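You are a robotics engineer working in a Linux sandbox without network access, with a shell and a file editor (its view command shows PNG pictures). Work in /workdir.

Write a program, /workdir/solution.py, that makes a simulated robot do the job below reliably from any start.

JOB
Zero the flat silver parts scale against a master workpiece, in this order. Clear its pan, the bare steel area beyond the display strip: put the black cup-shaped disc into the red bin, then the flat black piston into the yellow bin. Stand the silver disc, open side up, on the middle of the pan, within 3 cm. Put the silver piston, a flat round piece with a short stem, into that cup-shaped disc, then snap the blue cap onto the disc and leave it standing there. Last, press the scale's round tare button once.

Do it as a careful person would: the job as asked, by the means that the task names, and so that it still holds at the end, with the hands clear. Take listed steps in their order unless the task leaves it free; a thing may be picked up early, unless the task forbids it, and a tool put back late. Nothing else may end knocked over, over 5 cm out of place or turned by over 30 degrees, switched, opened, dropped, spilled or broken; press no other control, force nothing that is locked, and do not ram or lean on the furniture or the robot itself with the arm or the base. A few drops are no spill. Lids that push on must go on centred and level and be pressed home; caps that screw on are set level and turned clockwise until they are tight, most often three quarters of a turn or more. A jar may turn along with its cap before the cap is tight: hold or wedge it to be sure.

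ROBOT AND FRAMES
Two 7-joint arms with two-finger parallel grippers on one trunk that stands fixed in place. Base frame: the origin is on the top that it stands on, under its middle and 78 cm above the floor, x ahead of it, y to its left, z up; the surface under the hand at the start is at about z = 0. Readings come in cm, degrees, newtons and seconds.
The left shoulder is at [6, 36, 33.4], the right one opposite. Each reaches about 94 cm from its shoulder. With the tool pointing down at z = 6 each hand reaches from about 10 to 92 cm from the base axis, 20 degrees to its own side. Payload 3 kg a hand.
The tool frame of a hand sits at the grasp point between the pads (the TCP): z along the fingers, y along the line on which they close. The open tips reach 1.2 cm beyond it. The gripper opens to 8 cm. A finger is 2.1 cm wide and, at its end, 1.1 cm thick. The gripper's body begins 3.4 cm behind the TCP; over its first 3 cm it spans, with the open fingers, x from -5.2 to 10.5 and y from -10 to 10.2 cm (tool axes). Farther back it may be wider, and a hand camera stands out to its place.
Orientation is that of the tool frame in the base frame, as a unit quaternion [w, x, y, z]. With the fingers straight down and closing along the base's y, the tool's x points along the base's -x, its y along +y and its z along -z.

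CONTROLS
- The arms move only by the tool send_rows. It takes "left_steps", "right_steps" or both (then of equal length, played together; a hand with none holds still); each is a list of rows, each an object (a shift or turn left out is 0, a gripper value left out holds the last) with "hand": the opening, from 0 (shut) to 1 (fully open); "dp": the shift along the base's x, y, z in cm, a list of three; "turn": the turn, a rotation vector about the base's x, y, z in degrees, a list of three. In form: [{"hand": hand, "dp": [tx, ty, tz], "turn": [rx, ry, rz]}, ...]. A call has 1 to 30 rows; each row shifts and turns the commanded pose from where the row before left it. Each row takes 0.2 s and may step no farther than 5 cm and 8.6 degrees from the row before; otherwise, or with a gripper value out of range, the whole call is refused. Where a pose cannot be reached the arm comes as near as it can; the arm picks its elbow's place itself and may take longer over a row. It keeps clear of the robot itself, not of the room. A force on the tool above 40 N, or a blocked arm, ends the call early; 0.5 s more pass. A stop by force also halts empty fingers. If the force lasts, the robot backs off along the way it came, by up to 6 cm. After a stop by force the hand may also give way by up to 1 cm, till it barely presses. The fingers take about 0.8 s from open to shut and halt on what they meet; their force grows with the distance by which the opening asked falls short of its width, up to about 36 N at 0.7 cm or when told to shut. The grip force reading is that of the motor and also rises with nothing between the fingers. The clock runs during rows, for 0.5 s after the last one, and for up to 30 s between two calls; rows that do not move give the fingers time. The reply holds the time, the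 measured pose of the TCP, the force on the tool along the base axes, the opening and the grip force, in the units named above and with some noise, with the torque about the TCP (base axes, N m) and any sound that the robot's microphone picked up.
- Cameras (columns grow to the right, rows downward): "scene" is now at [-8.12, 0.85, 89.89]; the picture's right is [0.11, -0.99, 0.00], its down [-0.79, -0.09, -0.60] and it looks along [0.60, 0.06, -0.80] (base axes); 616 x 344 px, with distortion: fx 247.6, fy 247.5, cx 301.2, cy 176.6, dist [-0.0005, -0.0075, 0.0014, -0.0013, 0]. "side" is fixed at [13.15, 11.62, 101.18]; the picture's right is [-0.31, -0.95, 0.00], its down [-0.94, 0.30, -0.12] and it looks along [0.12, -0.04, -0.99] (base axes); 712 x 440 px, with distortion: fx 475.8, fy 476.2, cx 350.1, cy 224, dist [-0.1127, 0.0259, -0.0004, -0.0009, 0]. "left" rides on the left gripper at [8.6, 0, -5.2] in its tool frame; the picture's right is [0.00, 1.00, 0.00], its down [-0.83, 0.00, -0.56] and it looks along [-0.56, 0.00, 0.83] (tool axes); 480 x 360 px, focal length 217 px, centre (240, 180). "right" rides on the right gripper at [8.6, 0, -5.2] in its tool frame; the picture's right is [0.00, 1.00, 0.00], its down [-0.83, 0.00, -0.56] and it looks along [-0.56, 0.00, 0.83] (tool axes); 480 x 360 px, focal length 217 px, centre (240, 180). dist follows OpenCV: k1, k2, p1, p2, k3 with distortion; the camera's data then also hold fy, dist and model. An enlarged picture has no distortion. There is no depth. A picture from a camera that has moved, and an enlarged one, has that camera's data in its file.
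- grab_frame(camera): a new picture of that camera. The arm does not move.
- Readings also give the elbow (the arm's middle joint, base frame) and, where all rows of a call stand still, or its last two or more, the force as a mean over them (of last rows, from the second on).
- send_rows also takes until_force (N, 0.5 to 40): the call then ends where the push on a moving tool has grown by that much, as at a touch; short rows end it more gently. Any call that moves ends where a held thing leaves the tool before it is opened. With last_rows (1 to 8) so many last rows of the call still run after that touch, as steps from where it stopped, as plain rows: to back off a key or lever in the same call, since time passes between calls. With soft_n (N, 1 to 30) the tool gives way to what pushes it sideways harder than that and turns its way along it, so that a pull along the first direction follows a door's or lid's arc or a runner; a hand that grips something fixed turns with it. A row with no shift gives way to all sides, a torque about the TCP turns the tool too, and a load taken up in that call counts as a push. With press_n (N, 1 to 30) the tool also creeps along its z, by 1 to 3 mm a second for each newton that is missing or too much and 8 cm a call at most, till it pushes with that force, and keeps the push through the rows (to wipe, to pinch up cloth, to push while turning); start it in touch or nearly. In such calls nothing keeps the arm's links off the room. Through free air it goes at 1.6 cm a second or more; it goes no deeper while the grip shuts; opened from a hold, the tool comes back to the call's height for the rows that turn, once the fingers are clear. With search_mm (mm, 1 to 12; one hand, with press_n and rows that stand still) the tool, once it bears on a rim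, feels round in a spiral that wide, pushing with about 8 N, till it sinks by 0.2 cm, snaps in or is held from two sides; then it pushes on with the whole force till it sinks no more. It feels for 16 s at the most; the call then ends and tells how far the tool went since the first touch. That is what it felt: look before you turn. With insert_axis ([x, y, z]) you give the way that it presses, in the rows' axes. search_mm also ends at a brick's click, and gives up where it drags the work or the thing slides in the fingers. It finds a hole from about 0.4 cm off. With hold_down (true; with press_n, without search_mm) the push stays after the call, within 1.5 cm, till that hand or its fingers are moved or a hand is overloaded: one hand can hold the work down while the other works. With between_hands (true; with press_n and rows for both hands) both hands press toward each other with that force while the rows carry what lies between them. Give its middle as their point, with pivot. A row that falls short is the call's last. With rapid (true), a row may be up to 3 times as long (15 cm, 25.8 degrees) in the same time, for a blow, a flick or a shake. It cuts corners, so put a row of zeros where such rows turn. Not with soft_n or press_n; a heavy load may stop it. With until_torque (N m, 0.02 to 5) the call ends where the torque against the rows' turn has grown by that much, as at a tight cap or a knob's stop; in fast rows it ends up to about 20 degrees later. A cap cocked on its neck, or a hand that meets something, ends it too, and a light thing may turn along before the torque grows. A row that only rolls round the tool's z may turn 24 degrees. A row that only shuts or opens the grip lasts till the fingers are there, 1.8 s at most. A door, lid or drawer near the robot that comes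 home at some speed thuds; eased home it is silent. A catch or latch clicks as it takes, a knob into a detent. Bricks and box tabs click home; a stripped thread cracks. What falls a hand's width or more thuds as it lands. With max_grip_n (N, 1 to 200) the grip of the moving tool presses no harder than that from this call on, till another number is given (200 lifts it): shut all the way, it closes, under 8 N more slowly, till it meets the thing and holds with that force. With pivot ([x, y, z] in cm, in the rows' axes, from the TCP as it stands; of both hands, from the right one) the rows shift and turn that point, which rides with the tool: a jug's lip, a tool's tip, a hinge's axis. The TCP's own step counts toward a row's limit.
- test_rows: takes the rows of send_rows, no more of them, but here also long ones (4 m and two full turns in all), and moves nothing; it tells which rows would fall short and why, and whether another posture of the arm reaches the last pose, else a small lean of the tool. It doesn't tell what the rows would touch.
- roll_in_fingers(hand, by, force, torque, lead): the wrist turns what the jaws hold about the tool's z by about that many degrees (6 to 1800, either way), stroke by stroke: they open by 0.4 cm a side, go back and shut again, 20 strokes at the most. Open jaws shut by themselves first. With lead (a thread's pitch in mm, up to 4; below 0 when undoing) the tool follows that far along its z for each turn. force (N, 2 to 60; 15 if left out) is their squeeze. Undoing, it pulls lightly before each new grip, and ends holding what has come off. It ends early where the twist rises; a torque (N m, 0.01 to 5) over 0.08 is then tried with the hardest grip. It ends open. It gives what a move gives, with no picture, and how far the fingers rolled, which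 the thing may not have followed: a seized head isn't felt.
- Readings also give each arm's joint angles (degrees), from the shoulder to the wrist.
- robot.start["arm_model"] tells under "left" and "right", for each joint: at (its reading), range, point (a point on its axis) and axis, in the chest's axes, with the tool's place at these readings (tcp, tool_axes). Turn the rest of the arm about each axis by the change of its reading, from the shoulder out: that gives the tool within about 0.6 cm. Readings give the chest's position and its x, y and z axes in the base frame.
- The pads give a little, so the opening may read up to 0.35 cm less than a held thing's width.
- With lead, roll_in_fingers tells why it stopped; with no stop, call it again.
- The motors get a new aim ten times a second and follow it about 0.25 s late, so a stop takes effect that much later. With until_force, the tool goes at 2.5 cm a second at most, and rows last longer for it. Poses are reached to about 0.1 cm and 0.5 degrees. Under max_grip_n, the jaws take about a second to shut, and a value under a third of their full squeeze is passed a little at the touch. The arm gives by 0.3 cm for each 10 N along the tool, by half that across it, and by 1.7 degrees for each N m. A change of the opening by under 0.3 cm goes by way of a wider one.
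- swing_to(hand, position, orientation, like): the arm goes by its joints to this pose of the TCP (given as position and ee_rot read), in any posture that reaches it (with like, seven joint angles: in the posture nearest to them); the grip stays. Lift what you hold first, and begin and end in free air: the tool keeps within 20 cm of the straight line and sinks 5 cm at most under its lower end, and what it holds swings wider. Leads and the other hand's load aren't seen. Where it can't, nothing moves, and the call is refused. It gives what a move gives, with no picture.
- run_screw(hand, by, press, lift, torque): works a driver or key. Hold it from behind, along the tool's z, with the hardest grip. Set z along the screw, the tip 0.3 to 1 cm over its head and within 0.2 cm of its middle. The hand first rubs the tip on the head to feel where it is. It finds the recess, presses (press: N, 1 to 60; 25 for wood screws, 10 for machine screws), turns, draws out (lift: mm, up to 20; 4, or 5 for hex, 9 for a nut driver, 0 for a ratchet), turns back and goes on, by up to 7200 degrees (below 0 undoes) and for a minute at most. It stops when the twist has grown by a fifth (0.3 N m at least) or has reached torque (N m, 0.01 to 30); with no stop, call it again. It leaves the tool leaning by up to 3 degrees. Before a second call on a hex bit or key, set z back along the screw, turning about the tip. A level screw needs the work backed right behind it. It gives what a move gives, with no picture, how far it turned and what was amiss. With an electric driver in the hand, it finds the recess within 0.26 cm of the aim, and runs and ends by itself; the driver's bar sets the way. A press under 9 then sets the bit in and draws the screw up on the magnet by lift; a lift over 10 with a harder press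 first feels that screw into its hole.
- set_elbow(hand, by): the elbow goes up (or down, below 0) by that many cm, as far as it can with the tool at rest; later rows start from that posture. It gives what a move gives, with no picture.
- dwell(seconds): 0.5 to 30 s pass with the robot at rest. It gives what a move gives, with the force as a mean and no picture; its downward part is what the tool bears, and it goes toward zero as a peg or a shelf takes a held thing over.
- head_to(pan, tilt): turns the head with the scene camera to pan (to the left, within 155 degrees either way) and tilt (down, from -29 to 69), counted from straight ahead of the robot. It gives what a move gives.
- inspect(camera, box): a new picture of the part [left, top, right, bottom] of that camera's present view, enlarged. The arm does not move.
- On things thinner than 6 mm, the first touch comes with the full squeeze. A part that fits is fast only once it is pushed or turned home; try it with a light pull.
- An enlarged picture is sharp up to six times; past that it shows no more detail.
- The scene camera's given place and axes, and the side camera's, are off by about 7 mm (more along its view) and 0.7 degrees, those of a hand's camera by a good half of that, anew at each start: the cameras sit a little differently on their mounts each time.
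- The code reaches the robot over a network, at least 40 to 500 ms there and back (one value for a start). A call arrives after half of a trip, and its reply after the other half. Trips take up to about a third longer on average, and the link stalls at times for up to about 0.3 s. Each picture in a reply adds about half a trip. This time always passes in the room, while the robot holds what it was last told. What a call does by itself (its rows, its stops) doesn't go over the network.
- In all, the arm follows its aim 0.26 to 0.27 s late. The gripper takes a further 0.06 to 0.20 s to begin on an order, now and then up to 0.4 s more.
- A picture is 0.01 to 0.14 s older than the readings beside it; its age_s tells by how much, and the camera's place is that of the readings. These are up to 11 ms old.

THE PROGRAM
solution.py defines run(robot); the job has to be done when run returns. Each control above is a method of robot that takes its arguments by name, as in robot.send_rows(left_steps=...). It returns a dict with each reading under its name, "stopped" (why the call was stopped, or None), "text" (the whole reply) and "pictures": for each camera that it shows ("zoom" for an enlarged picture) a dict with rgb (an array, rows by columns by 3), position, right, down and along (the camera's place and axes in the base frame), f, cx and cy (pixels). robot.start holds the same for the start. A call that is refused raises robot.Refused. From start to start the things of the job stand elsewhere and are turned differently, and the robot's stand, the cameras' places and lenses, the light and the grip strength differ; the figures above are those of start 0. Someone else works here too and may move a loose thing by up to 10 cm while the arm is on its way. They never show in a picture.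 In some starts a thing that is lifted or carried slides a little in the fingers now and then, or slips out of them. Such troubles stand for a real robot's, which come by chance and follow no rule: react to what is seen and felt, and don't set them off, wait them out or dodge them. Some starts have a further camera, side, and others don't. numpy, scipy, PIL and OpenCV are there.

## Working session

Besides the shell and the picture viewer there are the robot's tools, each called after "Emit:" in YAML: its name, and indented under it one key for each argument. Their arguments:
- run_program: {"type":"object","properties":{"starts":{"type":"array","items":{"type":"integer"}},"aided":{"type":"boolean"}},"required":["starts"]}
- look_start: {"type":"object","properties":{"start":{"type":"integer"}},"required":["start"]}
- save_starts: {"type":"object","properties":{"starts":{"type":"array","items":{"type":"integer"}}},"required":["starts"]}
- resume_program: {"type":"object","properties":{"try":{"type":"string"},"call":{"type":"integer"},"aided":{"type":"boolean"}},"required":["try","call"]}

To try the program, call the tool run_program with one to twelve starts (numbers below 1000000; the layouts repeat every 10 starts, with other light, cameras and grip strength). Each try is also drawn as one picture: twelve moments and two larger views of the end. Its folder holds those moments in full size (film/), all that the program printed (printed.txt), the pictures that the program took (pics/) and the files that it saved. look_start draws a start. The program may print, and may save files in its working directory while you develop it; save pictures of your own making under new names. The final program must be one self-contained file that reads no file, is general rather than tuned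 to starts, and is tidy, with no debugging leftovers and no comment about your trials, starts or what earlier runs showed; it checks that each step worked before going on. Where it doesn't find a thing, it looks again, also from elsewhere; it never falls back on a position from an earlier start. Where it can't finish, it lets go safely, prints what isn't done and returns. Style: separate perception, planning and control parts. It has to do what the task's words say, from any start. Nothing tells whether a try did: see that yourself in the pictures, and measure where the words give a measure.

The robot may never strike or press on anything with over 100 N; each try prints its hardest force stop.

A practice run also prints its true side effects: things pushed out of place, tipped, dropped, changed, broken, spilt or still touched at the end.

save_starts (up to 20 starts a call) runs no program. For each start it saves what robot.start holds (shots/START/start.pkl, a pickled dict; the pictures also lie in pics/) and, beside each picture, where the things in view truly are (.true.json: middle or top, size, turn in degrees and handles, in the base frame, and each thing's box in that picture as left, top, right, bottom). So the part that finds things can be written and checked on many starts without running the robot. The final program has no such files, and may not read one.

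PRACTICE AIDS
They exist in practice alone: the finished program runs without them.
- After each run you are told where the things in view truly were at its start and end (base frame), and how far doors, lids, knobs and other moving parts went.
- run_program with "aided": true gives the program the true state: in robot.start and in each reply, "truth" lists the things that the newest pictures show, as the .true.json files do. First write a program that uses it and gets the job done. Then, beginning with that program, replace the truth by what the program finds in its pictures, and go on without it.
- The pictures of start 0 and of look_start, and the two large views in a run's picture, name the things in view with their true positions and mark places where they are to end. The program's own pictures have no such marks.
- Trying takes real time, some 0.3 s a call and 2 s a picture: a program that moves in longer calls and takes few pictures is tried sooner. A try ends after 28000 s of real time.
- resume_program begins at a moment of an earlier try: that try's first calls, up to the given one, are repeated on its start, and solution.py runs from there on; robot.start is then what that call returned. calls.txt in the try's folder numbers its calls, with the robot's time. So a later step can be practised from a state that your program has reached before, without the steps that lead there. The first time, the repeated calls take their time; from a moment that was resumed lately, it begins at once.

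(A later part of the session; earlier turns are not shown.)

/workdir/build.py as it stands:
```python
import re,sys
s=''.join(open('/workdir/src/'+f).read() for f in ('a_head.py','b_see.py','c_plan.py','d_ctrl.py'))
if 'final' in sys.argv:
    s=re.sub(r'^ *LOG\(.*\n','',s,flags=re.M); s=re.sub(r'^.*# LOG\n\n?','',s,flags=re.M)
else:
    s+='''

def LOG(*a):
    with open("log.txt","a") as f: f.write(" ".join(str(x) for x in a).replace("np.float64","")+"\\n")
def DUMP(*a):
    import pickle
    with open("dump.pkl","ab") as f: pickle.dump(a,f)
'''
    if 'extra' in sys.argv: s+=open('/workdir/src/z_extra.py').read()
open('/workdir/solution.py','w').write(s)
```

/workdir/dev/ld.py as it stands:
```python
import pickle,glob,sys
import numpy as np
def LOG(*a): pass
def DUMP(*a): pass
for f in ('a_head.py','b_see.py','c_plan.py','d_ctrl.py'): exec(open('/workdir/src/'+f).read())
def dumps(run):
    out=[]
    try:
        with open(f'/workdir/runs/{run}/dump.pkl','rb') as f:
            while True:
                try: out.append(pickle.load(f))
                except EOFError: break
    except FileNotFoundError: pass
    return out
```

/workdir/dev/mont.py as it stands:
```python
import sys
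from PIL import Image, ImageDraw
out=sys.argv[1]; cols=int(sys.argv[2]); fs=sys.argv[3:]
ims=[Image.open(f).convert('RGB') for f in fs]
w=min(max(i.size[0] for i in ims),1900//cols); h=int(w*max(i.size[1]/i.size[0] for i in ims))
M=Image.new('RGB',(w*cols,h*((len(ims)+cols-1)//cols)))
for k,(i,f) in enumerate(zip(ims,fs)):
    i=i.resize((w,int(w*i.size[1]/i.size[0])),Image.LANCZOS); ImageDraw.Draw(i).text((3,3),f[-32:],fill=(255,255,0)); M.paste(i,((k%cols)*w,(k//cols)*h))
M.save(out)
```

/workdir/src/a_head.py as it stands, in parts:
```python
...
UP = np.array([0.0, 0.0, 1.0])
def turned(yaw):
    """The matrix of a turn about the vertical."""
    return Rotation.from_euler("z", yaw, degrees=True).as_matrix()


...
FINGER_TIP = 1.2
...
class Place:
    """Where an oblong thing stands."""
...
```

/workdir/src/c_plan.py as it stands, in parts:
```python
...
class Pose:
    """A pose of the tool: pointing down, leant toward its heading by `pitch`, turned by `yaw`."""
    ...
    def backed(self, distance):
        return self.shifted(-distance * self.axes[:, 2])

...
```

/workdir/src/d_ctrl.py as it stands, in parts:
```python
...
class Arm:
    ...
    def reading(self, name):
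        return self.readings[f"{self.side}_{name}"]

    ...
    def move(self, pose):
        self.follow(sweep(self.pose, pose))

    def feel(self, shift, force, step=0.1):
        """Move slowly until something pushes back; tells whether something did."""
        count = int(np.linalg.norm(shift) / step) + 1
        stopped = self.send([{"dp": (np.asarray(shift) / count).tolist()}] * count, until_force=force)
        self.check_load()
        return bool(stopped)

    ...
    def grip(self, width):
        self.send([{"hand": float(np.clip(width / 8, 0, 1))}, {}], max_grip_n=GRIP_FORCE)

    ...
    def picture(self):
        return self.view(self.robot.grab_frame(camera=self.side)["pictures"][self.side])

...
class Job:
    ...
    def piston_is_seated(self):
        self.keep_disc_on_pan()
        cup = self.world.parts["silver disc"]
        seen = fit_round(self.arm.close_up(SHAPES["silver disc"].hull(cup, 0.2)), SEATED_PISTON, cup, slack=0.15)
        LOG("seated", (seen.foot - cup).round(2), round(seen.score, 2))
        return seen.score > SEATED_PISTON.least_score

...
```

Emit:
resume_program:
  try: "017_start35"
  call: 122

```text
start 35: the program crashed; ended at 564 s after 139 calls; force stops 0; side effects: none; picture: runs/018_start35/film.png
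truly, at the start (base frame, cm): disc middle [31.8, -8.2, 2.9], turned 38.0 degrees; rejects bin middle [29.0, 24.2, 2.5], turned -152.0 degrees; piston middle [26.2, 0.4, 2.6], turned -75.0 degrees; pistons bin middle [37.3, -34.8, 2.5], turned -7.0 degrees; disc middle [13.9, 10.1, 1.3], turned 53.0 degrees; parts scale pan top [28.3, -2.8, 1.8], turned -90.0 degrees; piston middle [39.3, 8.5, 0.8], turned 19.0 degrees; parts scale tare button middle [20.3, -8.0, 1.9], slid to -0.0 (shut 0.0, open 0.2); disc middle [51.4, 11.1, 16.1], turned 0.0 degrees; pallet plate middle [54.5, 4.8, 13.0], turned 0.0 degrees; emergency stop middle [44.0, 39.9, 8.1], slid to 0.0 (shut 0.0, open 0.8); conveyor stop button middle [38.2, 39.9, 6.0], slid to -0.0 (shut 0.0, open 0.4); cap middle [37.0, -14.9, 0.4], turned 0.0 degrees; conveyor start button middle [38.2, 43.8, 6.0], slid to -0.0 (shut 0.0, open 0.4)
truly, at the end (base frame, cm): disc middle [29.3, 25.1, 1.4], turned 107.0 degrees; rejects bin middle [29.0, 24.2, 2.5], turned -152.0 degrees; piston middle [39.0, -35.3, 1.1], turned -85.0 degrees; pistons bin middle [37.3, -34.7, 2.5], turned -7.0 degrees; disc middle [29.7, -2.2, 3.1], turned 65.0 degrees; parts scale pan top [28.3, -2.8, 1.8], turned -90.0 degrees; piston middle [29.7, -1.6, 3.9], turned 1.0 degrees; parts scale tare button middle [20.3, -8.0, 1.9], slid to -0.0 (shut 0.0, open 0.2); parts scale middle [26.5, -2.8, 0.9], turned -90.0 degrees; cap middle [37.0, -14.9, 0.4], turned 0.0 degrees; pallet plate middle [54.5, 4.8, 13.0], turned 0.0 degrees; disc middle [51.4, 11.1, 16.1], turned 0.0 degrees; pallet gate middle [42.1, 65.0, 13.5], slid to 0.0 (shut 0.0, open 2.4); press lever middle [38.5, 90.5, 32.0], turned to -0.0 degrees (shut 0.0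, open 90.0); destination switch middle [39.3, 55.3, 6.4], turned to -45.0 degrees (shut -45.0, open 45.0); belt speed dial middle [39.1, 48.5, 6.4], turned to 0.0 degrees (shut -45.0, open 45.0)
truly, parts that move: parts scale tare button slides from 0 (shut) to 2 (open) mm: -0 at the start, -0 to -0 on the way, -0 at the end; emergency stop slides from 0 (shut) to 8 (open) mm: 0 at the start, 0 to 0 on the way, 0 at the end; conveyor stop button slides from 0 (shut) to 4 (open) mm: -0 at the start, -0 to -0 on the way, -0 at the end; conveyor start button slides from 0 (shut) to 4 (open) mm: -0 at the start, -0 to -0 on the way, -0 at the end; pallet gate slides from 0 (shut) to 24 (open) mm: 0 at the start, 0 to 0 on the way, 0 at the end; press lever turns from 0 (shut) to 90 (open) degrees: -0 at the start, -0 to -0 on the way, -0 at the end; destination switch turns from -45 (shut) to 45 (open) degrees: -45 at the start, -45 to -45 on the way, -45 at the end; belt speed dial turns from -45 (shut) to 45 (open) degrees: 0 at the start, 0 to 0 on the way, 0 at the end
IAL 10 0.18 (0, -0.15) hit foot u,v,z [-0.41  0.    0.1 ] tilt 9.9 [-0.3, 0.1, 0.6] stopped in row 11 
   load [-0.25 -0.08  2.34] -1.9 cup moved [0.01 0.04 0.  ] 0.67
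TRIAL 10 0.18 (0.15, 0.1) IN  foot u,v,z [ 0.51  0.01 -0.63] tilt 0.1 [0.0, 0.4, 0.3] 
   load [-0.21 -0.05  2.34] -1.8 cup moved [-0.16 -0.12  0.  ] 0.64
TRIAL 10 0.18 (-0.15, -0.1) hit foot u,v,z [-0.32 -0.    0.09] tilt 9.8 [1.0, -1.1, 0.4] stopped in row 10 
   load [-0.24 -0.08  2.32] -2.6 cup moved [-0.02  0.03  0.  ] 0.64
TRIAL 10 0.18 (0, 0.25) hit foot u,v,z [-0.31 -0.09  0.09] tilt 9.8 [0.5, 0.9, 0.7] stopped in row 11 
   load [-0.24 -0.09  2.38] -2.1 cup moved [-0.05 -0.08  0.  ] 0.64
TRIAL 10 0.18 (0, -0.25) hit foot u,v,z [-0.33 -0.01  0.09] tilt 10.3 [-0.8, 0.4, 0.1] stopped in row 10 
   load [-0.25 -0.08  2.32] -2.6 cup moved [0.02 0.04 0.  ] 0.65
TRIAL -20 0.3 (0, 0) IN  foot u,v,z [ 0.5   0.03 -0.6 ] tilt 0.3 [-0.8, 1.0, -0.2] 
   load [-0.27 -0.07  2.35] -2.3 cup moved [0.02 0.03 0.  ] 0.66
TRIAL -20 0.3 (0, 0.15) IN  foot u,v,z [ 0.47  0.02 -0.59] tilt 0.5 [0.0, 0.2, 0.2] 
   load [-0.27 -0.05  2.34] -2.4 cup moved [0.01 0.22 0.  ] 0.68
TRIAL -20 0.3 (0, -0.15) IN  foot u,v,z [ 0.45 -0.01 -0.6 ] tilt 0.3 [0.4, -0.1, -0.3] 
   load [-0.22 -0.04  2.35] -2.4 cup moved [-0.03 -0.12  0.  ] 0.65
TRIAL -20 0.3 (0.15, 0.1) IN  foot u,v,z [ 0.46 -0.04 -0.61] tilt 0.1 [-0.3, 0.0, -0.4] 
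   load [-0.38 -0.05  2.47] -5.3 cup moved [0.33 0.05 0.  ] 0.65
TRIAL -20 0.3 (-0.15, -0.1) IN  foot u,v,z [ 0.53  0.03 -0.56] tilt 0.5 [0.3, -1.1, -0.6] 
   load [-0.4  -0.06  2.48] -4.7 cup moved [-0.09 -0.07  0.  ] 0.68
TRIAL -20 0.3 (0, 0.25) IN  foot u,v,z [ 0.45  0.06 -0.61] tilt 0.3 [0.7, 0.7, -0.7] 
   load [-0.39 -0.07  2.51] -4.9 cup moved [0.   0.37 0.  ] 0.68
Traceback (most recent call last):
  File "solution.py", line 1593, in run
    arm.move(at(1.0, -0.7, tilt))
    ~~~~~~~~^^^^^^^^^^^^^^^^^^^^^
  File "solution.py", line 1008, in move
    self.follow(sweep(self.pose, pose))
    ~~~~~~~~~~~^^^^^^^^^^^^^^^^^^^^^^^^
  File "solution.py", line 1001, in follow
    self.check_load()
    ~~~~~~~~~~~~~~~^^
  File "solution.py", line 1034, in check_load
    raise Setback(f"the {name} slipped out of the fingers")
<run_path>.Setback: the silver piston slipped out of the fingers
```

```bash
cd /workdir; cat runs/018_start35/printed.txt | cut -c1-150 | head -44; tail -3 runs/018_start35/log.txt; ls runs/018_start35/pics | tail -3
```

```text
   load [ 0.01 -0.07  1.92] 1.1 cup moved [ 0.09 -0.04 -0.  ] 0.64
axis lean 0.25881904510252085
TRIAL 15 0.25 (0, 0) IN  foot u,v,z [ 0.5  -0.02 -0.64] tilt 0.4 [-0.5, -0.4, -0.8] 
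   load [ 0.02 -0.05  1.92] 1.4 cup moved [0.03 0.02 0.  ] 0.64
TRIAL 15 0.25 (0, 0.15) IN  foot u,v,z [ 0.52 -0.09 -0.66] tilt 0.5 [0.3, 0.5, 0.2] 
   load [ 0.02 -0.04  1.93] 1.6 cup moved [ 0.02 -0.1   0.  ] 0.62
TRIAL 15 0.25 (0, -0.15) IN  foot u,v,z [ 0.56  0.03 -0.69] tilt 0.4 [-0.1, -0.5, -0.5] 
   load [-0.   -0.03  1.91] 1.5 cup moved [0.05 0.1  0.  ] 0.63
TRIAL 15 0.25 (0.15, 0.1) hit foot u,v,z [-0.45  0.1   0.13] tilt 14.8 [0.1, -0.2, -0.4] stopped in row 10 
   load [ 0.   -0.08  1.95] 1.5 cup moved [-0.03 -0.11  0.  ] 0.62
TRIAL 15 0.25 (-0.15, -0.1) hit foot u,v,z [-0.37 -0.02  0.11] tilt 15.3 [0.0, -0.7, 1.4] stopped in row 10 
   load [-0.03 -0.07  1.93] 1.4 cup moved [0.01 0.04 0.  ] 0.61
TRIAL 15 0.25 (0, 0.25) IN  foot u,v,z [ 0.43  0.06 -0.62] tilt 0.3 [-0.2, -0.4, -0.9] 
   load [-0.01 -0.03  1.94] 1.3 cup moved [-0.01 -0.32  0.  ] 0.61
TRIAL 15 0.25 (0, -0.25) hit foot u,v,z [-0.4   0.04  0.14] tilt 15.3 [0.0, 0.1, 1.1] stopped in row 10 
   load [ 0.02 -0.05  1.94] 1.3 cup moved [-0.06  0.03  0.  ] 0.61
TRIAL -15 0.25 (0, 0) hit foot u,v,z [0.22 0.16 0.06] tilt 12.9 [0.3, 0.3, 0.3] stopped in row 19 
   load [-0.01 -0.08  1.95] 1.3 cup moved [0.31 0.08 0.  ] 0.6
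TRIAL -15 0.25 (0, 0.15) hit foot u,v,z [-0.35  0.12  0.3 ] tilt 14.9 [-1.1, -1.2, 5.4] stopped in row 9 (
   load [-0.16 -0.04  2.14] -1.8 cup moved [0.05 0.1  0.  ] 0.62
TRIAL -15 0.25 (0, -0.15) IN  foot u,v,z [ 0.49  0.1  -0.61] tilt 0.1 [-0.7, -0.1, -0.6] 
   load [-0.13 -0.04  2.15] -0.7 cup moved [-0.02 -0.11  0.  ] 0.65
TRIAL -15 0.25 (0.15, 0.1) hit foot u,v,z [-0.37 -0.1   0.13] tilt 15.3 [0.3, -0.1, -0.2] stopped in row 10 
   load [-0.23 -0.06  2.34] -2.6 cup moved [-0.01 -0.03  0.  ] 0.63
TRIAL -15 0.25 (-0.15, -0.1) IN  foot u,v,z [ 0.47  0.12 -0.61] tilt 0.2 [0.1, -0.1, 1.1] 
   load [-0.22 -0.05  2.36] -2.9 cup moved [-0.11 -0.04  0.  ] 0.66
TRIAL -15 0.25 (0, 0.25) IN  foot u,v,z [ 0.47 -0.05 -0.61] tilt 0.4 [-0.6, 0.1, -0.3] 
   load [-0.21 -0.07  2.34] -2.4 cup moved [-0.    0.18  0.  ] 0.68
TRIAL -15 0.25 (0, -0.25) hit foot u,v,z [-0.35 -0.02  0.15] tilt 15.3 [0.4, -0.2, 0.6] stopped in row 9 (
   load [-0.23 -0.07  2.35] -2.2 cup moved [ 0.01 -0.05  0.  ] 0.66
TRIAL 10 0.18 (0, 0) IN  foot u,v,z [ 0.46  0.1  -0.54] tilt 0.2 [-0.9, 0.6, -0.1] 
   load [-0.22 -0.06  2.34] -2.5 cup moved [ 0.05 -0.07  0.  ] 0.65
TRIAL 10 0.18 (0, 0.15) hit foot u,v,z [-0.45  0.02  0.08] tilt 10.1 [-0.7, 1.0, 1.3] stopped in row 9 (
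   load [-0.25 -0.04  2.35] -1.8 cup moved [-0.01 -0.01  0.  ] 0.66
TRIAL 10 0.18 (0, -0.15) hit foot u,v,z [-0.41  0.    0.1 ] tilt 9.9 [-0.3, 0.1, 0.6] stopped in row 11 
   load [-0.25 -0.08  2.34] -1.9 cup moved [0.01 0.04 0.  ] 0.67
TRIAL 10 0.18 (0.15, 0.1) IN  foot u,v,z [ 0.51  0.01 -0.63] tilt 0.1 [0.0, 0.4, 0.3] 
   load [-0.21 -0.05  2.34] -1.8 cup moved [-0.16 -0.12  0.  ] 0.64
TRIAL 10 0.18 (-0.15, -0.1) hit foot u,v,z [-0.32 -0.    0.09] tilt 9.8 [1.0, -1.1, 0.4] stopped in row 10 
   load [-0.24 -0.08  2.32] -2.6 cup moved [-0.02  0.03  0.  ] 0.64
TRIAL 10 0.18 (0, 0.25) hit foot u,v,z [-0.31 -0.09  0.09] tilt 9.8 [0.5, 0.9, 0.7] stopped in row 11 
   load [-0.24 -0.09  2.38] -2.1 cup moved [-0.05 -0.08  0.  ] 0.64
TRIAL 10 0.18 (0, -0.25) hit foot u,v,z [-0.33 -0.01  0.09] tilt 10.3 [-0.8, 0.4, 0.1] stopped in row 10 
   load [-0.25 -0.08  2.32] -2.6 cup moved [0.02 0.04 0.  ] 0.65
load silver piston [-0.02 -0.01  0.  ] 0.6 0.74
load silver piston [ 0.01 -0.    0.03] 0.3 0.74
TEXT stopped in row 6 (right hand): the held thing left the tool; the commanded pose is now the measured one [] [29.94 -2.38  8.13] 0.01
298_zoom.png
303_zoom.json
303_zoom.png
```

```bash
cd /workdir && python - <<'E'
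exec(open('/workdir/dev/ld.py').read())
d=dumps('017_start33')[-1]
open('/workdir/src/z_extra.py','w').write('''
def run(robot):
    robot.start["pictures"] = robot.grab_frame(camera="right")["pictures"]
    job = Job(robot); w = job.world; arm = job.arm
    w.scale = Place(18.9,6.0,0); w.pallet = Place(49.2,9.5,-2); w.bins = {'red': Place(26.3,26.9,190), 'yellow': Place(40.5,-28.6,78)}
    w.parts['silver disc'] = np.array([20.64,5.9,1.8])
    arm.mount = np.array(MOUNT)
    print(job.piston_is_seated(), w.parts, arm.pose)
    arm.grip(4)
    for force in (4, 8, 14, 22):
        rim = w.parts['silver disc'] + 2.5*UP
        yaw = arm.pose.yaw
        pose = Pose(rim + FINGER_TIP*UP + turned(yaw) @ [0, arm.opening/2 + 0.55, 0], yaw, 0)
        arm.move(pose.backed(2.5))
        arm.picture()
        arm.move(pose.backed(0.6))
        hit = arm.feel(-1.3*UP, force)
        print(force, hit, (arm.point - pose.point).round(2), arm.reading('wrist_force'))
        arm.picture()
        arm.move(pose.backed(3))
        ok = job.piston_is_seated()
        print('seated', ok, w.parts)
        if ok: break
MOUNT=%r
'''%d[3].tolist())
E
python build.py extra; sed -n 230,240p runs/017_start33/calls.txt
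```

```text
230 438.1 s grab_frame
231 438.3 s inspect
232 438.4 s inspect
233 438.5 s inspect
234 438.7 s inspect
235 442.0 s inspect
236 442.6 s inspect
237 446.5 s send_rows
238 446.6 s grab_frame
239 446.7 s inspect
240 446.9 s inspect
```

Emit:
resume_program:
  try: "017_start33"
  call: 234

```text
start 33: the program ran to its end; ended at 502 s after 46 calls; force stops 0; side effects: none; picture: runs/019_start33/film.png
truly, at the start (base frame, cm): disc middle [25.1, 2.6, 2.9], turned -81.0 degrees; rejects bin middle [26.4, 27.0, 2.5], turned -171.0 degrees; piston middle [23.5, 10.1, 2.6], turned 99.0 degrees; pistons bin middle [40.6, -28.5, 2.5], turned 78.0 degrees; disc middle [17.5, 17.0, 1.3], turned 0.0 degrees; parts scale pan top [20.8, 6.1, 1.8], turned -90.0 degrees; piston middle [36.9, 4.2, 0.8], turned -70.0 degrees; parts scale tare button middle [12.8, 0.9, 1.9], slid to -0.0 (shut 0.0, open 0.2); emergency stop middle [39.0, 44.9, 8.1], slid to 0.0 (shut 0.0, open 0.8); conveyor stop button middle [33.2, 44.9, 6.0], slid to -0.0 (shut 0.0, open 0.4); conveyor start button middle [33.2, 48.8, 6.0], slid to -0.0 (shut 0.0, open 0.4); belt speed dial middle [34.1, 53.5, 6.4], turned to 0.0 degrees (shut -45.0, open 45.0); main switch middle [39.6, 60.3, 6.4], turned to 90.0 degrees (shut 0.0, open 90.0); disc middle [46.4, 16.1, 16.1], turned 0.0 degrees; destination switch middle [34.3, 60.3, 6.4], turned to -45.0 degrees (shut -45.0, open 45.0); pallet gate middle [37.1, 70.0, 13.5], slid to 0.0 (shut 0.0, open 2.4)
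truly, at the end (base frame, cm): disc middle [26.3, 27.0, 1.4], turned -27.0 degrees; rejects bin middle [26.4, 27.0, 2.5], turned -171.0 degrees; piston middle [40.7, -28.9, 1.1], turned 42.0 degrees; pistons bin middle [40.6, -28.5, 2.5], turned 77.0 degrees; disc middle [21.1, 6.1, 3.1], turned 0.0 degrees; parts scale pan top [20.8, 6.1, 1.8], turned -90.0 degrees; piston middle [21.2, 6.2, 3.4], turned -47.0 degrees; parts scale tare button middle [12.8, 0.9, 1.9], slid to -0.0 (shut 0.0, open 0.2); parts scale middle [19.0, 6.1, 0.9], turned -90.0 degrees; cap middle [29.5, -6.0, 0.4], turned 0.0 degrees; disc middle [46.4, 16.1, 16.1], turned 0.0 degrees; pallet plate middle [49.5, 9.8, 13.0], turned 0.0 degrees; pallet gate middle [37.1, 70.0, 13.5], slid to 0.0 (shut 0.0, open 2.4); destination switch middle [34.3, 60.3, 6.4], turned to -45.0 degrees (shut -45.0, open 45.0); belt speed dial middle [34.1, 53.5, 6.4], turned to 0.0 degrees (shut -45.0, open 45.0); main switch middle [39.6, 60.3, 6.4], turned to 90.0 degrees (shut 0.0, open 90.0)
truly, parts that move: parts scale tare button slides from 0 (shut) to 2 (open) mm: -0 at the start, -0 to -0 on the way, -0 at the end; emergency stop slides from 0 (shut) to 8 (open) mm: 0 at the start, 0 to 0 on the way, 0 at the end; conveyor stop button slides from 0 (shut) to 4 (open) mm: -0 at the start, -0 to -0 on the way, -0 at the end; conveyor start button slides from 0 (shut) to 4 (open) mm: -0 at the start, -0 to -0 on the way, -0 at the end; belt speed dial turns from -45 (shut) to 45 (open) degrees: 0 at the start, 0 to 0 on the way, 0 at the end; main switch turns from 0 (shut) to 90 (open) degrees: 90 at the start, 90 to 90 on the way, 90 at the end; destination switch turns from -45 (shut) to 45 (open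) degrees: -45 at the start, -45 to -45 on the way, -45 at the end; pallet gate slides from 0 (shut) to 24 (open) mm: 0 at the start, 0 to 0 on the way, 0 at the end
False {'silver disc': array([20.83589768,  5.87161741,  1.8       ])} Pose(point=array([20.57,  5.79, 13.41]), yaw=np.float64(-0.2970256593910676), pitch=np.float64(-0.07021953421867397))
4 True [-0.12 -0.02  0.27] [-0.2, 0.7, 0.8]
seated False {'silver disc': array([20.84989679,  5.86511528,  1.8       ])}
8 True [ 0.03 -0.08  0.25] [-0.6, -0.4, 1.7]
seated False {'silver disc': array([20.87755644,  5.8704593 ,  1.8       ])}
14 True [0.04 0.08 0.19] [0.1, -0.2, 3.0]
seated False {'silver disc': array([20.88708089,  5.93977971,  1.8       ])}
22 True [-0.    0.02 -0.04] [-0.8, -0.5, 2.6]
seated False {'silver disc': array([20.96322243,  6.09269683,  1.8       ])}
```

```bash
cd /workdir && ls runs/019_start33/pics/*.png | tail -32 | tr '\n' ' '; cat runs/019_start33/log.txt; python dev/mont.py /tmp/m.png 4 $(ls runs/019_start33/pics/*.png | tail -12)
```

```text
runs/019_start33/pics/272_zoom.png runs/019_start33/pics/273_right.png runs/019_start33/pics/275_zoom.png runs/019_start33/pics/276_right.png runs/019_start33/pics/277_zoom.png runs/019_start33/pics/280_right.png runs/019_start33/pics/283_right.png runs/019_start33/pics/286_zoom.png runs/019_start33/pics/287_right.png runs/019_start33/pics/288_zoom.png runs/019_start33/pics/291_right.png runs/019_start33/pics/294_right.png runs/019_start33/pics/297_zoom.png runs/019_start33/pics/298_right.png runs/019_start33/pics/299_zoom.png runs/019_start33/pics/301_right.png runs/019_start33/pics/304_right.png runs/019_start33/pics/307_zoom.png runs/019_start33/pics/308_right.png runs/019_start33/pics/309_zoom.png runs/019_start33/pics/312_right.png runs/019_start33/pics/315_right.png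 runs/019_start33/pics/318_zoom.png runs/019_start33/pics/319_right.png runs/019_start33/pics/320_zoom.png sight silver disc [20.64  5.9   1.8 ] -> [20.82  5.87  1.82] 0.61
follow red (26.2,26.9,190) 0.87 0.0
follow yellow (40.6,-28.6,77) 0.44 0.0
scale (18.8,6.0,1) 0.6 (18.8,6.0,1) 0.6
seated [0.11 0.19 0.  ] 0.16
sight silver disc [20.84  5.87  1.8 ] -> [20.85  5.87  1.8 ] 0.61
follow red (26.2,26.9,190) 0.87 0.0
follow yellow (40.6,-28.6,76) 0.42 0.0
scale (18.8,6.1,1) 0.58 (18.8,6.0,1) 0.6
seated [0.08 0.17 0.  ] 0.16
sight silver disc [20.85  5.87  1.8 ] -> [20.85  5.87  1.84] 0.62
follow red (26.2,26.9,190) 0.85 0.0
follow yellow (40.6,-28.7,77) 0.42 0.0
scale (18.8,6.0,1) 0.59 (18.8,6.0,1) 0.58
seated [0.13 0.17 0.  ] 0.19
sight silver disc [20.88  5.87  1.8 ] -> [20.89  5.94  1.8 ] 0.62
follow red (26.2,26.9,190) 0.86 0.0
follow yellow (40.4,-28.5,77) 0.44 0.0
scale (18.7,6.1,1) 0.58 (18.7,6.0,1) 0.58
seated [0.22 0.13 0.  ] 0.26
sight silver disc [20.89  5.94  1.8 ] -> [20.94  6.09  1.83] 0.61
follow red (26.3,26.9,190) 0.87 0.0
follow yellow (40.6,-28.6,77) 0.44 0.0
scale (18.8,6.0,1) 0.6 (18.8,6.1,1) 0.59
seated [-0.05  0.06  0.  ] 0.32
```

View /tmp/m.png

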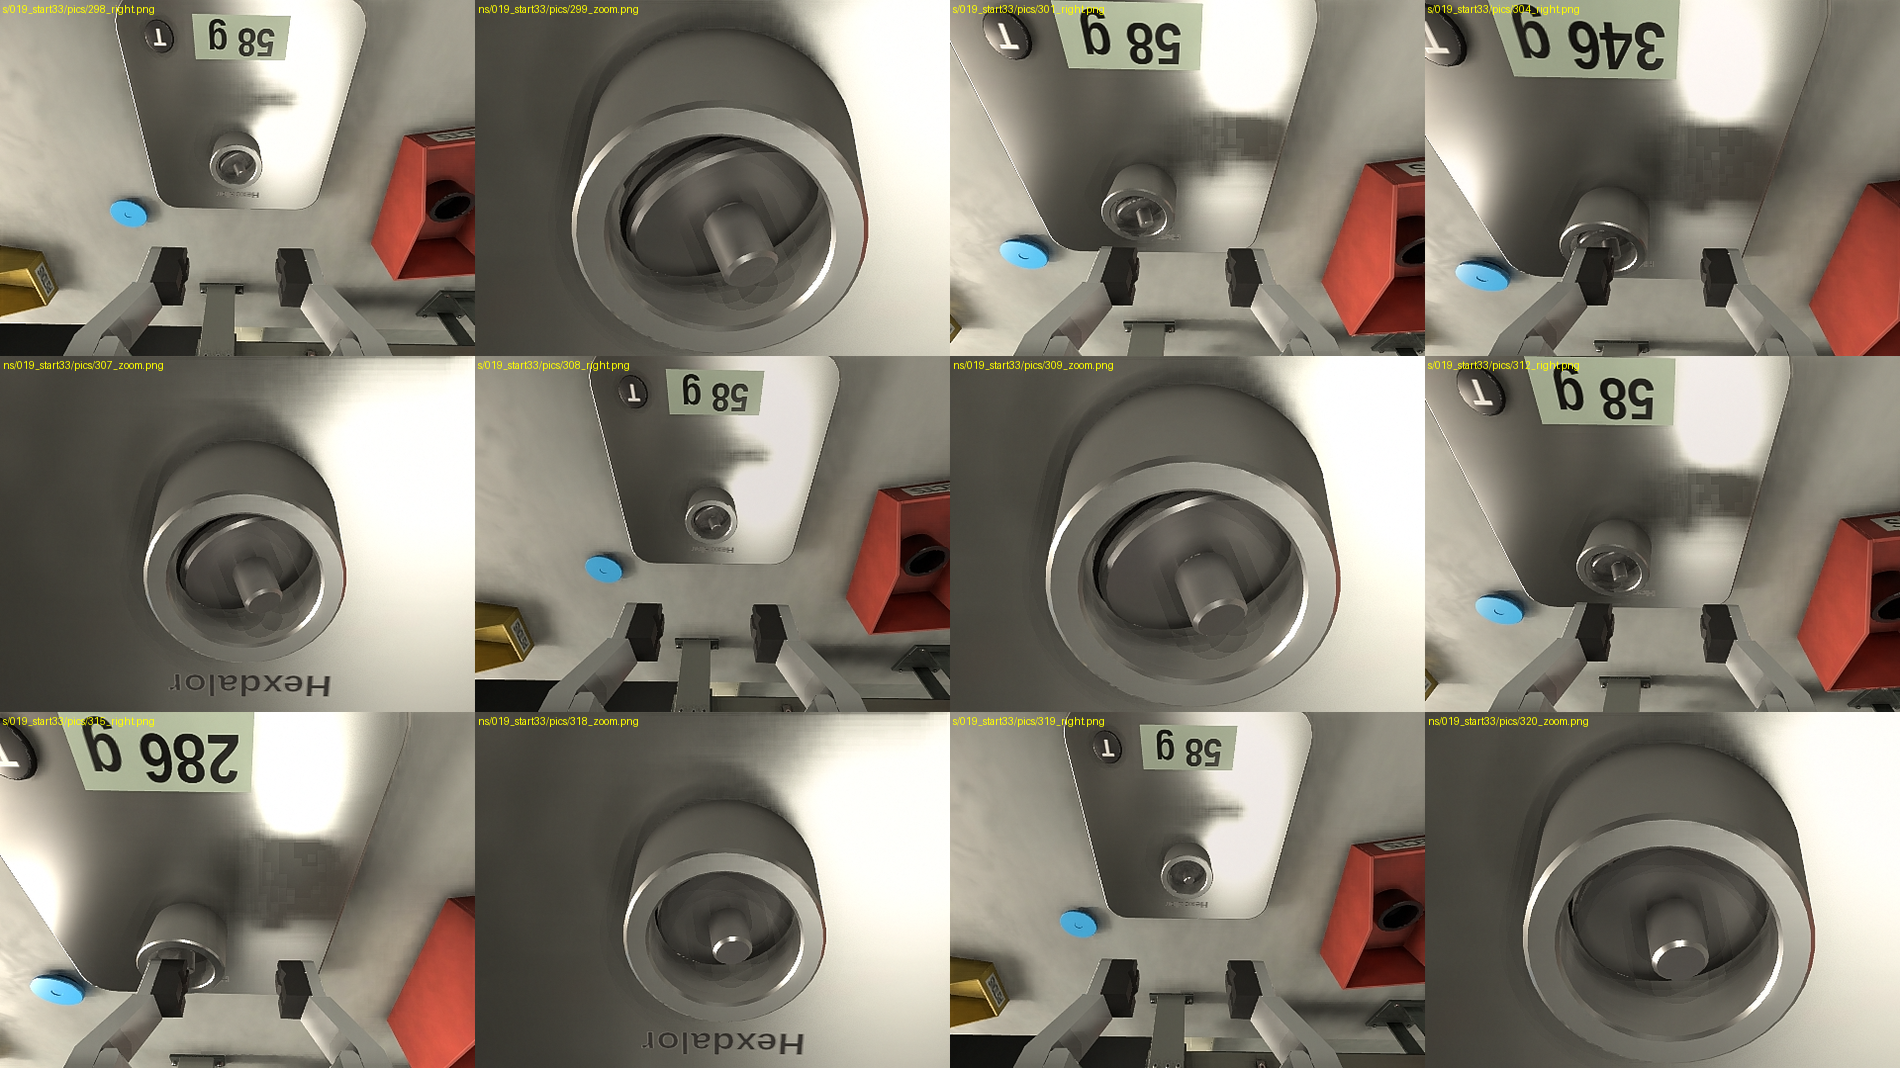

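```bash
cd /workdir && sed -i 's/for force in (4, 8, 14, 22)/for force in (22, 22, 30, 30, 36)/; s/^        arm.picture()$//' src/z_extra.py && sed -i "s/np.array(\[20.64,5.9,1.8\])/np.array([20.9,6.0,1.8])/" src/z_extra.py && python build.py extra; tail -2 runs/019_start33/calls.txt
```

```text
279 500.4 s grab_frame
280 501.5 s inspect
```

Emit:
resume_program:
  try: "017_start33"
  call: 234

```text
start 33: the program ran to its end; ended at 489 s after 30 calls; force stops 0; side effects: none; picture: runs/020_start33/film.png
truly, at the start (base frame, cm): disc middle [25.1, 2.6, 2.9], turned -81.0 degrees; rejects bin middle [26.4, 27.0, 2.5], turned -171.0 degrees; piston middle [23.5, 10.1, 2.6], turned 99.0 degrees; pistons bin middle [40.6, -28.5, 2.5], turned 78.0 degrees; disc middle [17.5, 17.0, 1.3], turned 0.0 degrees; parts scale pan top [20.8, 6.1, 1.8], turned -90.0 degrees; piston middle [36.9, 4.2, 0.8], turned -70.0 degrees; parts scale tare button middle [12.8, 0.9, 1.9], slid to -0.0 (shut 0.0, open 0.2); emergency stop middle [39.0, 44.9, 8.1], slid to 0.0 (shut 0.0, open 0.8); conveyor stop button middle [33.2, 44.9, 6.0], slid to -0.0 (shut 0.0, open 0.4); conveyor start button middle [33.2, 48.8, 6.0], slid to -0.0 (shut 0.0, open 0.4); belt speed dial middle [34.1, 53.5, 6.4], turned to 0.0 degrees (shut -45.0, open 45.0); main switch middle [39.6, 60.3, 6.4], turned to 90.0 degrees (shut 0.0, open 90.0); disc middle [46.4, 16.1, 16.1], turned 0.0 degrees; destination switch middle [34.3, 60.3, 6.4], turned to -45.0 degrees (shut -45.0, open 45.0); pallet gate middle [37.1, 70.0, 13.5], slid to 0.0 (shut 0.0, open 2.4)
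truly, at the end (base frame, cm): disc middle [26.3, 27.0, 1.4], turned -27.0 degrees; rejects bin middle [26.4, 27.0, 2.5], turned -171.0 degrees; piston middle [40.7, -28.9, 1.1], turned 42.0 degrees; pistons bin middle [40.6, -28.5, 2.5], turned 77.0 degrees; disc middle [21.2, 6.3, 3.1], turned 0.0 degrees; parts scale pan top [20.8, 6.1, 1.8], turned -90.0 degrees; piston middle [21.2, 6.3, 3.1], turned -47.0 degrees; parts scale tare button middle [12.8, 0.9, 1.9], slid to -0.0 (shut 0.0, open 0.2); parts scale middle [19.0, 6.1, 0.9], turned -90.0 degrees; cap middle [29.5, -6.0, 0.4], turned 0.0 degrees; disc middle [46.4, 16.1, 16.1], turned 0.0 degrees; pallet plate middle [49.5, 9.8, 13.0], turned 0.0 degrees; pallet gate middle [37.1, 70.0, 13.5], slid to 0.0 (shut 0.0, open 2.4); destination switch middle [34.3, 60.3, 6.4], turned to -45.0 degrees (shut -45.0, open 45.0); belt speed dial middle [34.1, 53.5, 6.4], turned to 0.0 degrees (shut -45.0, open 45.0); main switch middle [39.6, 60.3, 6.4], turned to 90.0 degrees (shut 0.0, open 90.0)
truly, parts that move: parts scale tare button slides from 0 (shut) to 2 (open) mm: -0 at the start, -0 to -0 on the way, -0 at the end; emergency stop slides from 0 (shut) to 8 (open) mm: 0 at the start, 0 to 0 on the way, 0 at the end; conveyor stop button slides from 0 (shut) to 4 (open) mm: -0 at the start, -0 to -0 on the way, -0 at the end; conveyor start button slides from 0 (shut) to 4 (open) mm: -0 at the start, -0 to -0 on the way, -0 at the end; belt speed dial turns from -45 (shut) to 45 (open) degrees: 0 at the start, 0 to 0 on the way, 0 at the end; main switch turns from 0 (shut) to 90 (open) degrees: 90 at the start, 90 to 90 on the way, 90 at the end; destination switch turns from -45 (shut) to 45 (open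) degrees: -45 at the start, -45 to -45 on the way, -45 at the end; pallet gate slides from 0 (shut) to 24 (open) mm: 0 at the start, 0 to 0 on the way, 0 at the end
False {'silver disc': array([20.83245525,  5.8703023 ,  1.8       ])} Pose(point=array([20.9 ,  5.89, 13.37]), yaw=np.float64(-0.019794555846061712), pitch=np.float64(0.004904833600679287))
22 True [-0.09 -0.01  0.16] [-0.7, -0.5, 4.0]
seated False {'silver disc': array([20.89670924,  5.88830951,  1.8       ])}
22 False [-0.04 -0.05 -0.08] [-1.8, -3.3, 16.7]
seated False {'silver disc': array([20.99430756,  5.99375884,  1.8       ])}
30 False [ 0.09  0.1  -0.47] [0.6, -1.4, 6.9]
seated True {'silver disc': array([21.12924867,  6.18796043,  1.8       ])}
```

```bash
cd /workdir && cat > src/z_extra.py <<'E'

def run(robot):
    s=robot.start
    def show(r,t): print(t, r['right_joint angles'], r['right_position'], r['right_elbow'], [l for l in r['text'].splitlines() if 'elbow' in l and 'right_elbow' not in l and 'left_elbow' not in l or 'reach' in l])
    show(s,'start')
    show(robot.set_elbow(hand='right', by=20),'elbow up')
    show(robot.send_rows(right_steps=[{'dp':[0,0,3]}]*6),'up')
    show(robot.set_elbow(hand='right', by=20),'elbow up')
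    r=robot.send_rows(right_steps=[{}]*2)
    for like in ([58,-15,0,130,0,65,0],):
        try: show(robot.swing_to(hand='right', position=r['right_position'], orientation=r['right_ee_rot'], like=like),'swing')
        except robot.Refused as e: print('refused', e)
E
python build.py extra; tail -3 runs/017_start38/calls.txt; tail -3 runs/017_start38/log.txt | cut -c1-250
```

```text
313 692.3 s send_rows
314 693.4 s send_rows
315 694.2 s send_rows
TEXT None ["right hand out of reach, approached as far as the arm can: row 2 (row 2: the arm would meet the robot's body; short by 0.2 cm and 5.0 degrees)"] [23.84 -8.01 13.11] 3.98
SETBACK the right arm fell short [23.84 -8.01 13.11] 693.4
TEXT None ["right hand out of reach, approached as far as the arm can: row 1 (row 1: the arm would meet the robot's body; short by 1.2 cm and 0.0 degrees)"] [23.84 -8.01 13.11] 3.98
```

Emit:
resume_program:
  try: "017_start38"
  call: 315

```text
start 38: the program ran to its end; ended at 716 s after 5 calls; force stops 0; side effects: none; picture: runs/021_start38/film.png
truly, at the start (base frame, cm): disc middle [22.1, -13.1, 2.9], turned 97.0 degrees; rejects bin middle [23.7, 18.7, 2.5], turned -157.0 degrees; piston middle [23.3, -4.4, 2.6], turned 0.0 degrees; pistons bin middle [27.2, -35.9, 2.5], turned -140.0 degrees; disc middle [14.9, 6.4, 1.3], turned 97.0 degrees; parts scale pan top [23.3, -7.9, 1.8], turned -90.0 degrees; piston middle [39.8, 0.6, 0.8], turned 28.0 degrees; parts scale tare button middle [15.3, -13.1, 1.9], slid to -0.0 (shut 0.0, open 0.2); disc middle [46.4, 11.1, 16.1], turned 0.0 degrees; pallet plate middle [49.5, 4.8, 13.0], turned 0.0 degrees; cap middle [32.0, -20.0, 0.4], turned 0.0 degrees; parts scale middle [21.5, -7.9, 0.9],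 turned -90.0 degrees
truly, at the end (base frame, cm): disc middle [23.7, 18.9, 1.4], turned 147.0 degrees; rejects bin middle [23.7, 18.7, 2.5], turned -157.0 degrees; piston middle [28.3, -34.8, 1.1], turned 50.0 degrees; pistons bin middle [27.2, -35.9, 2.5], turned -140.0 degrees; disc middle [23.4, -7.8, 3.1], turned 96.0 degrees; parts scale pan top [23.3, -7.9, 1.8], turned -90.0 degrees; piston middle [23.4, -7.7, 3.1], turned -23.0 degrees; parts scale tare button middle [15.3, -13.1, 1.9], slid to -0.0 (shut 0.0, open 0.2); pallet gate middle [37.1, 65.0, 13.5], slid to 0.0 (shut 0.0, open 2.4); press lever middle [33.5, 90.5, 32.0], turned to -0.0 degrees (shut 0.0, open 90.0); destination switch middle [34.3, 55.3, 6.4], turned to -45.0 degrees (shut -45.0, open 45.0); main switch middle [39.6, 55.3, 6.4], turned to 90.0 degrees (shut 0.0, open 90.0); belt speed dial middle [34.1, 48.5, 6.4], turned to 0.0 degrees (shut -45.0, open 45.0); emergency stop middle [39.0, 39.9, 8.1], slid to 0.0 (shut 0.0, open 0.8); conveyor start button middle [33.2, 43.8, 6.0], slid to -0.0 (shut 0.0, open 0.4); conveyor stop button middle [33.2, 39.9, 6.0], slid to -0.0 (shut 0.0, open 0.4)
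truly, parts that move: parts scale tare button slides from 0 (shut) to 2 (open) mm: -0 at the start, -0 to -0 on the way, -0 at the end; press lever turns from 0 (shut) to 90 (open) degrees: -0 at the start, -0 to -0 on the way, -0 at the end; destination switch turns from -45 (shut) to 45 (open) degrees: -45 at the start, -45 to -45 on the way, -45 at the end; main switch turns from 0 (shut) to 90 (open) degrees: 90 at the start, 90 to 90 on the way, 90 at the end; belt speed dial turns from -45 (shut) to 45 (open) degrees: 0 at the start, 0 to 0 on the way, 0 at the end; emergency stop slides from 0 (shut) to 8 (open) mm: 0 at the start, 0 to 0 on the way, 0 at the end; conveyor start button slides from 0 (shut) to 4 (open) mm: -0 at the start, -0 to -0 on the way, -0 at the end; conveyor stop button slides from 0 (shut) to 4 (open) mm: -0 at the start, -0 to -0 on the way, -0 at the end
start [-25.7, -55.3, -3.0, 159.2, -3.3, 76.6, -97.5] [29.04, -49.26, 36.08] [-13.52, -27.15, 58.0] []
elbow up [-25.6, -55.3, -2.9, 159.3, -3.2, 76.7, -97.4] [29.08, -49.16, 36.09] [-13.52, -27.15, 58.0] ['right hand out of reach, approached as far as the arm can: row 1']
up [-25.0, -48.9, -2.0, 129.3, -2.3, 100.1, -97.6] [29.29, -49.13, 54.11] [-10.82, -28.51, 60.53] []
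elbow up [-25.0, -48.9, -2.0, 129.3, -2.3, 100.2, -97.6] [29.26, -49.13, 54.1] [-10.82, -28.51, 60.53] ['right hand out of reach, approached as far as the arm can: row 1']
swing [18.7, -56.8, -22.9, 127.9, -20.2, 106.7, -70.9] [29.22, -49.11, 54.1] [-13.97, -46.29, 57.24] []
```

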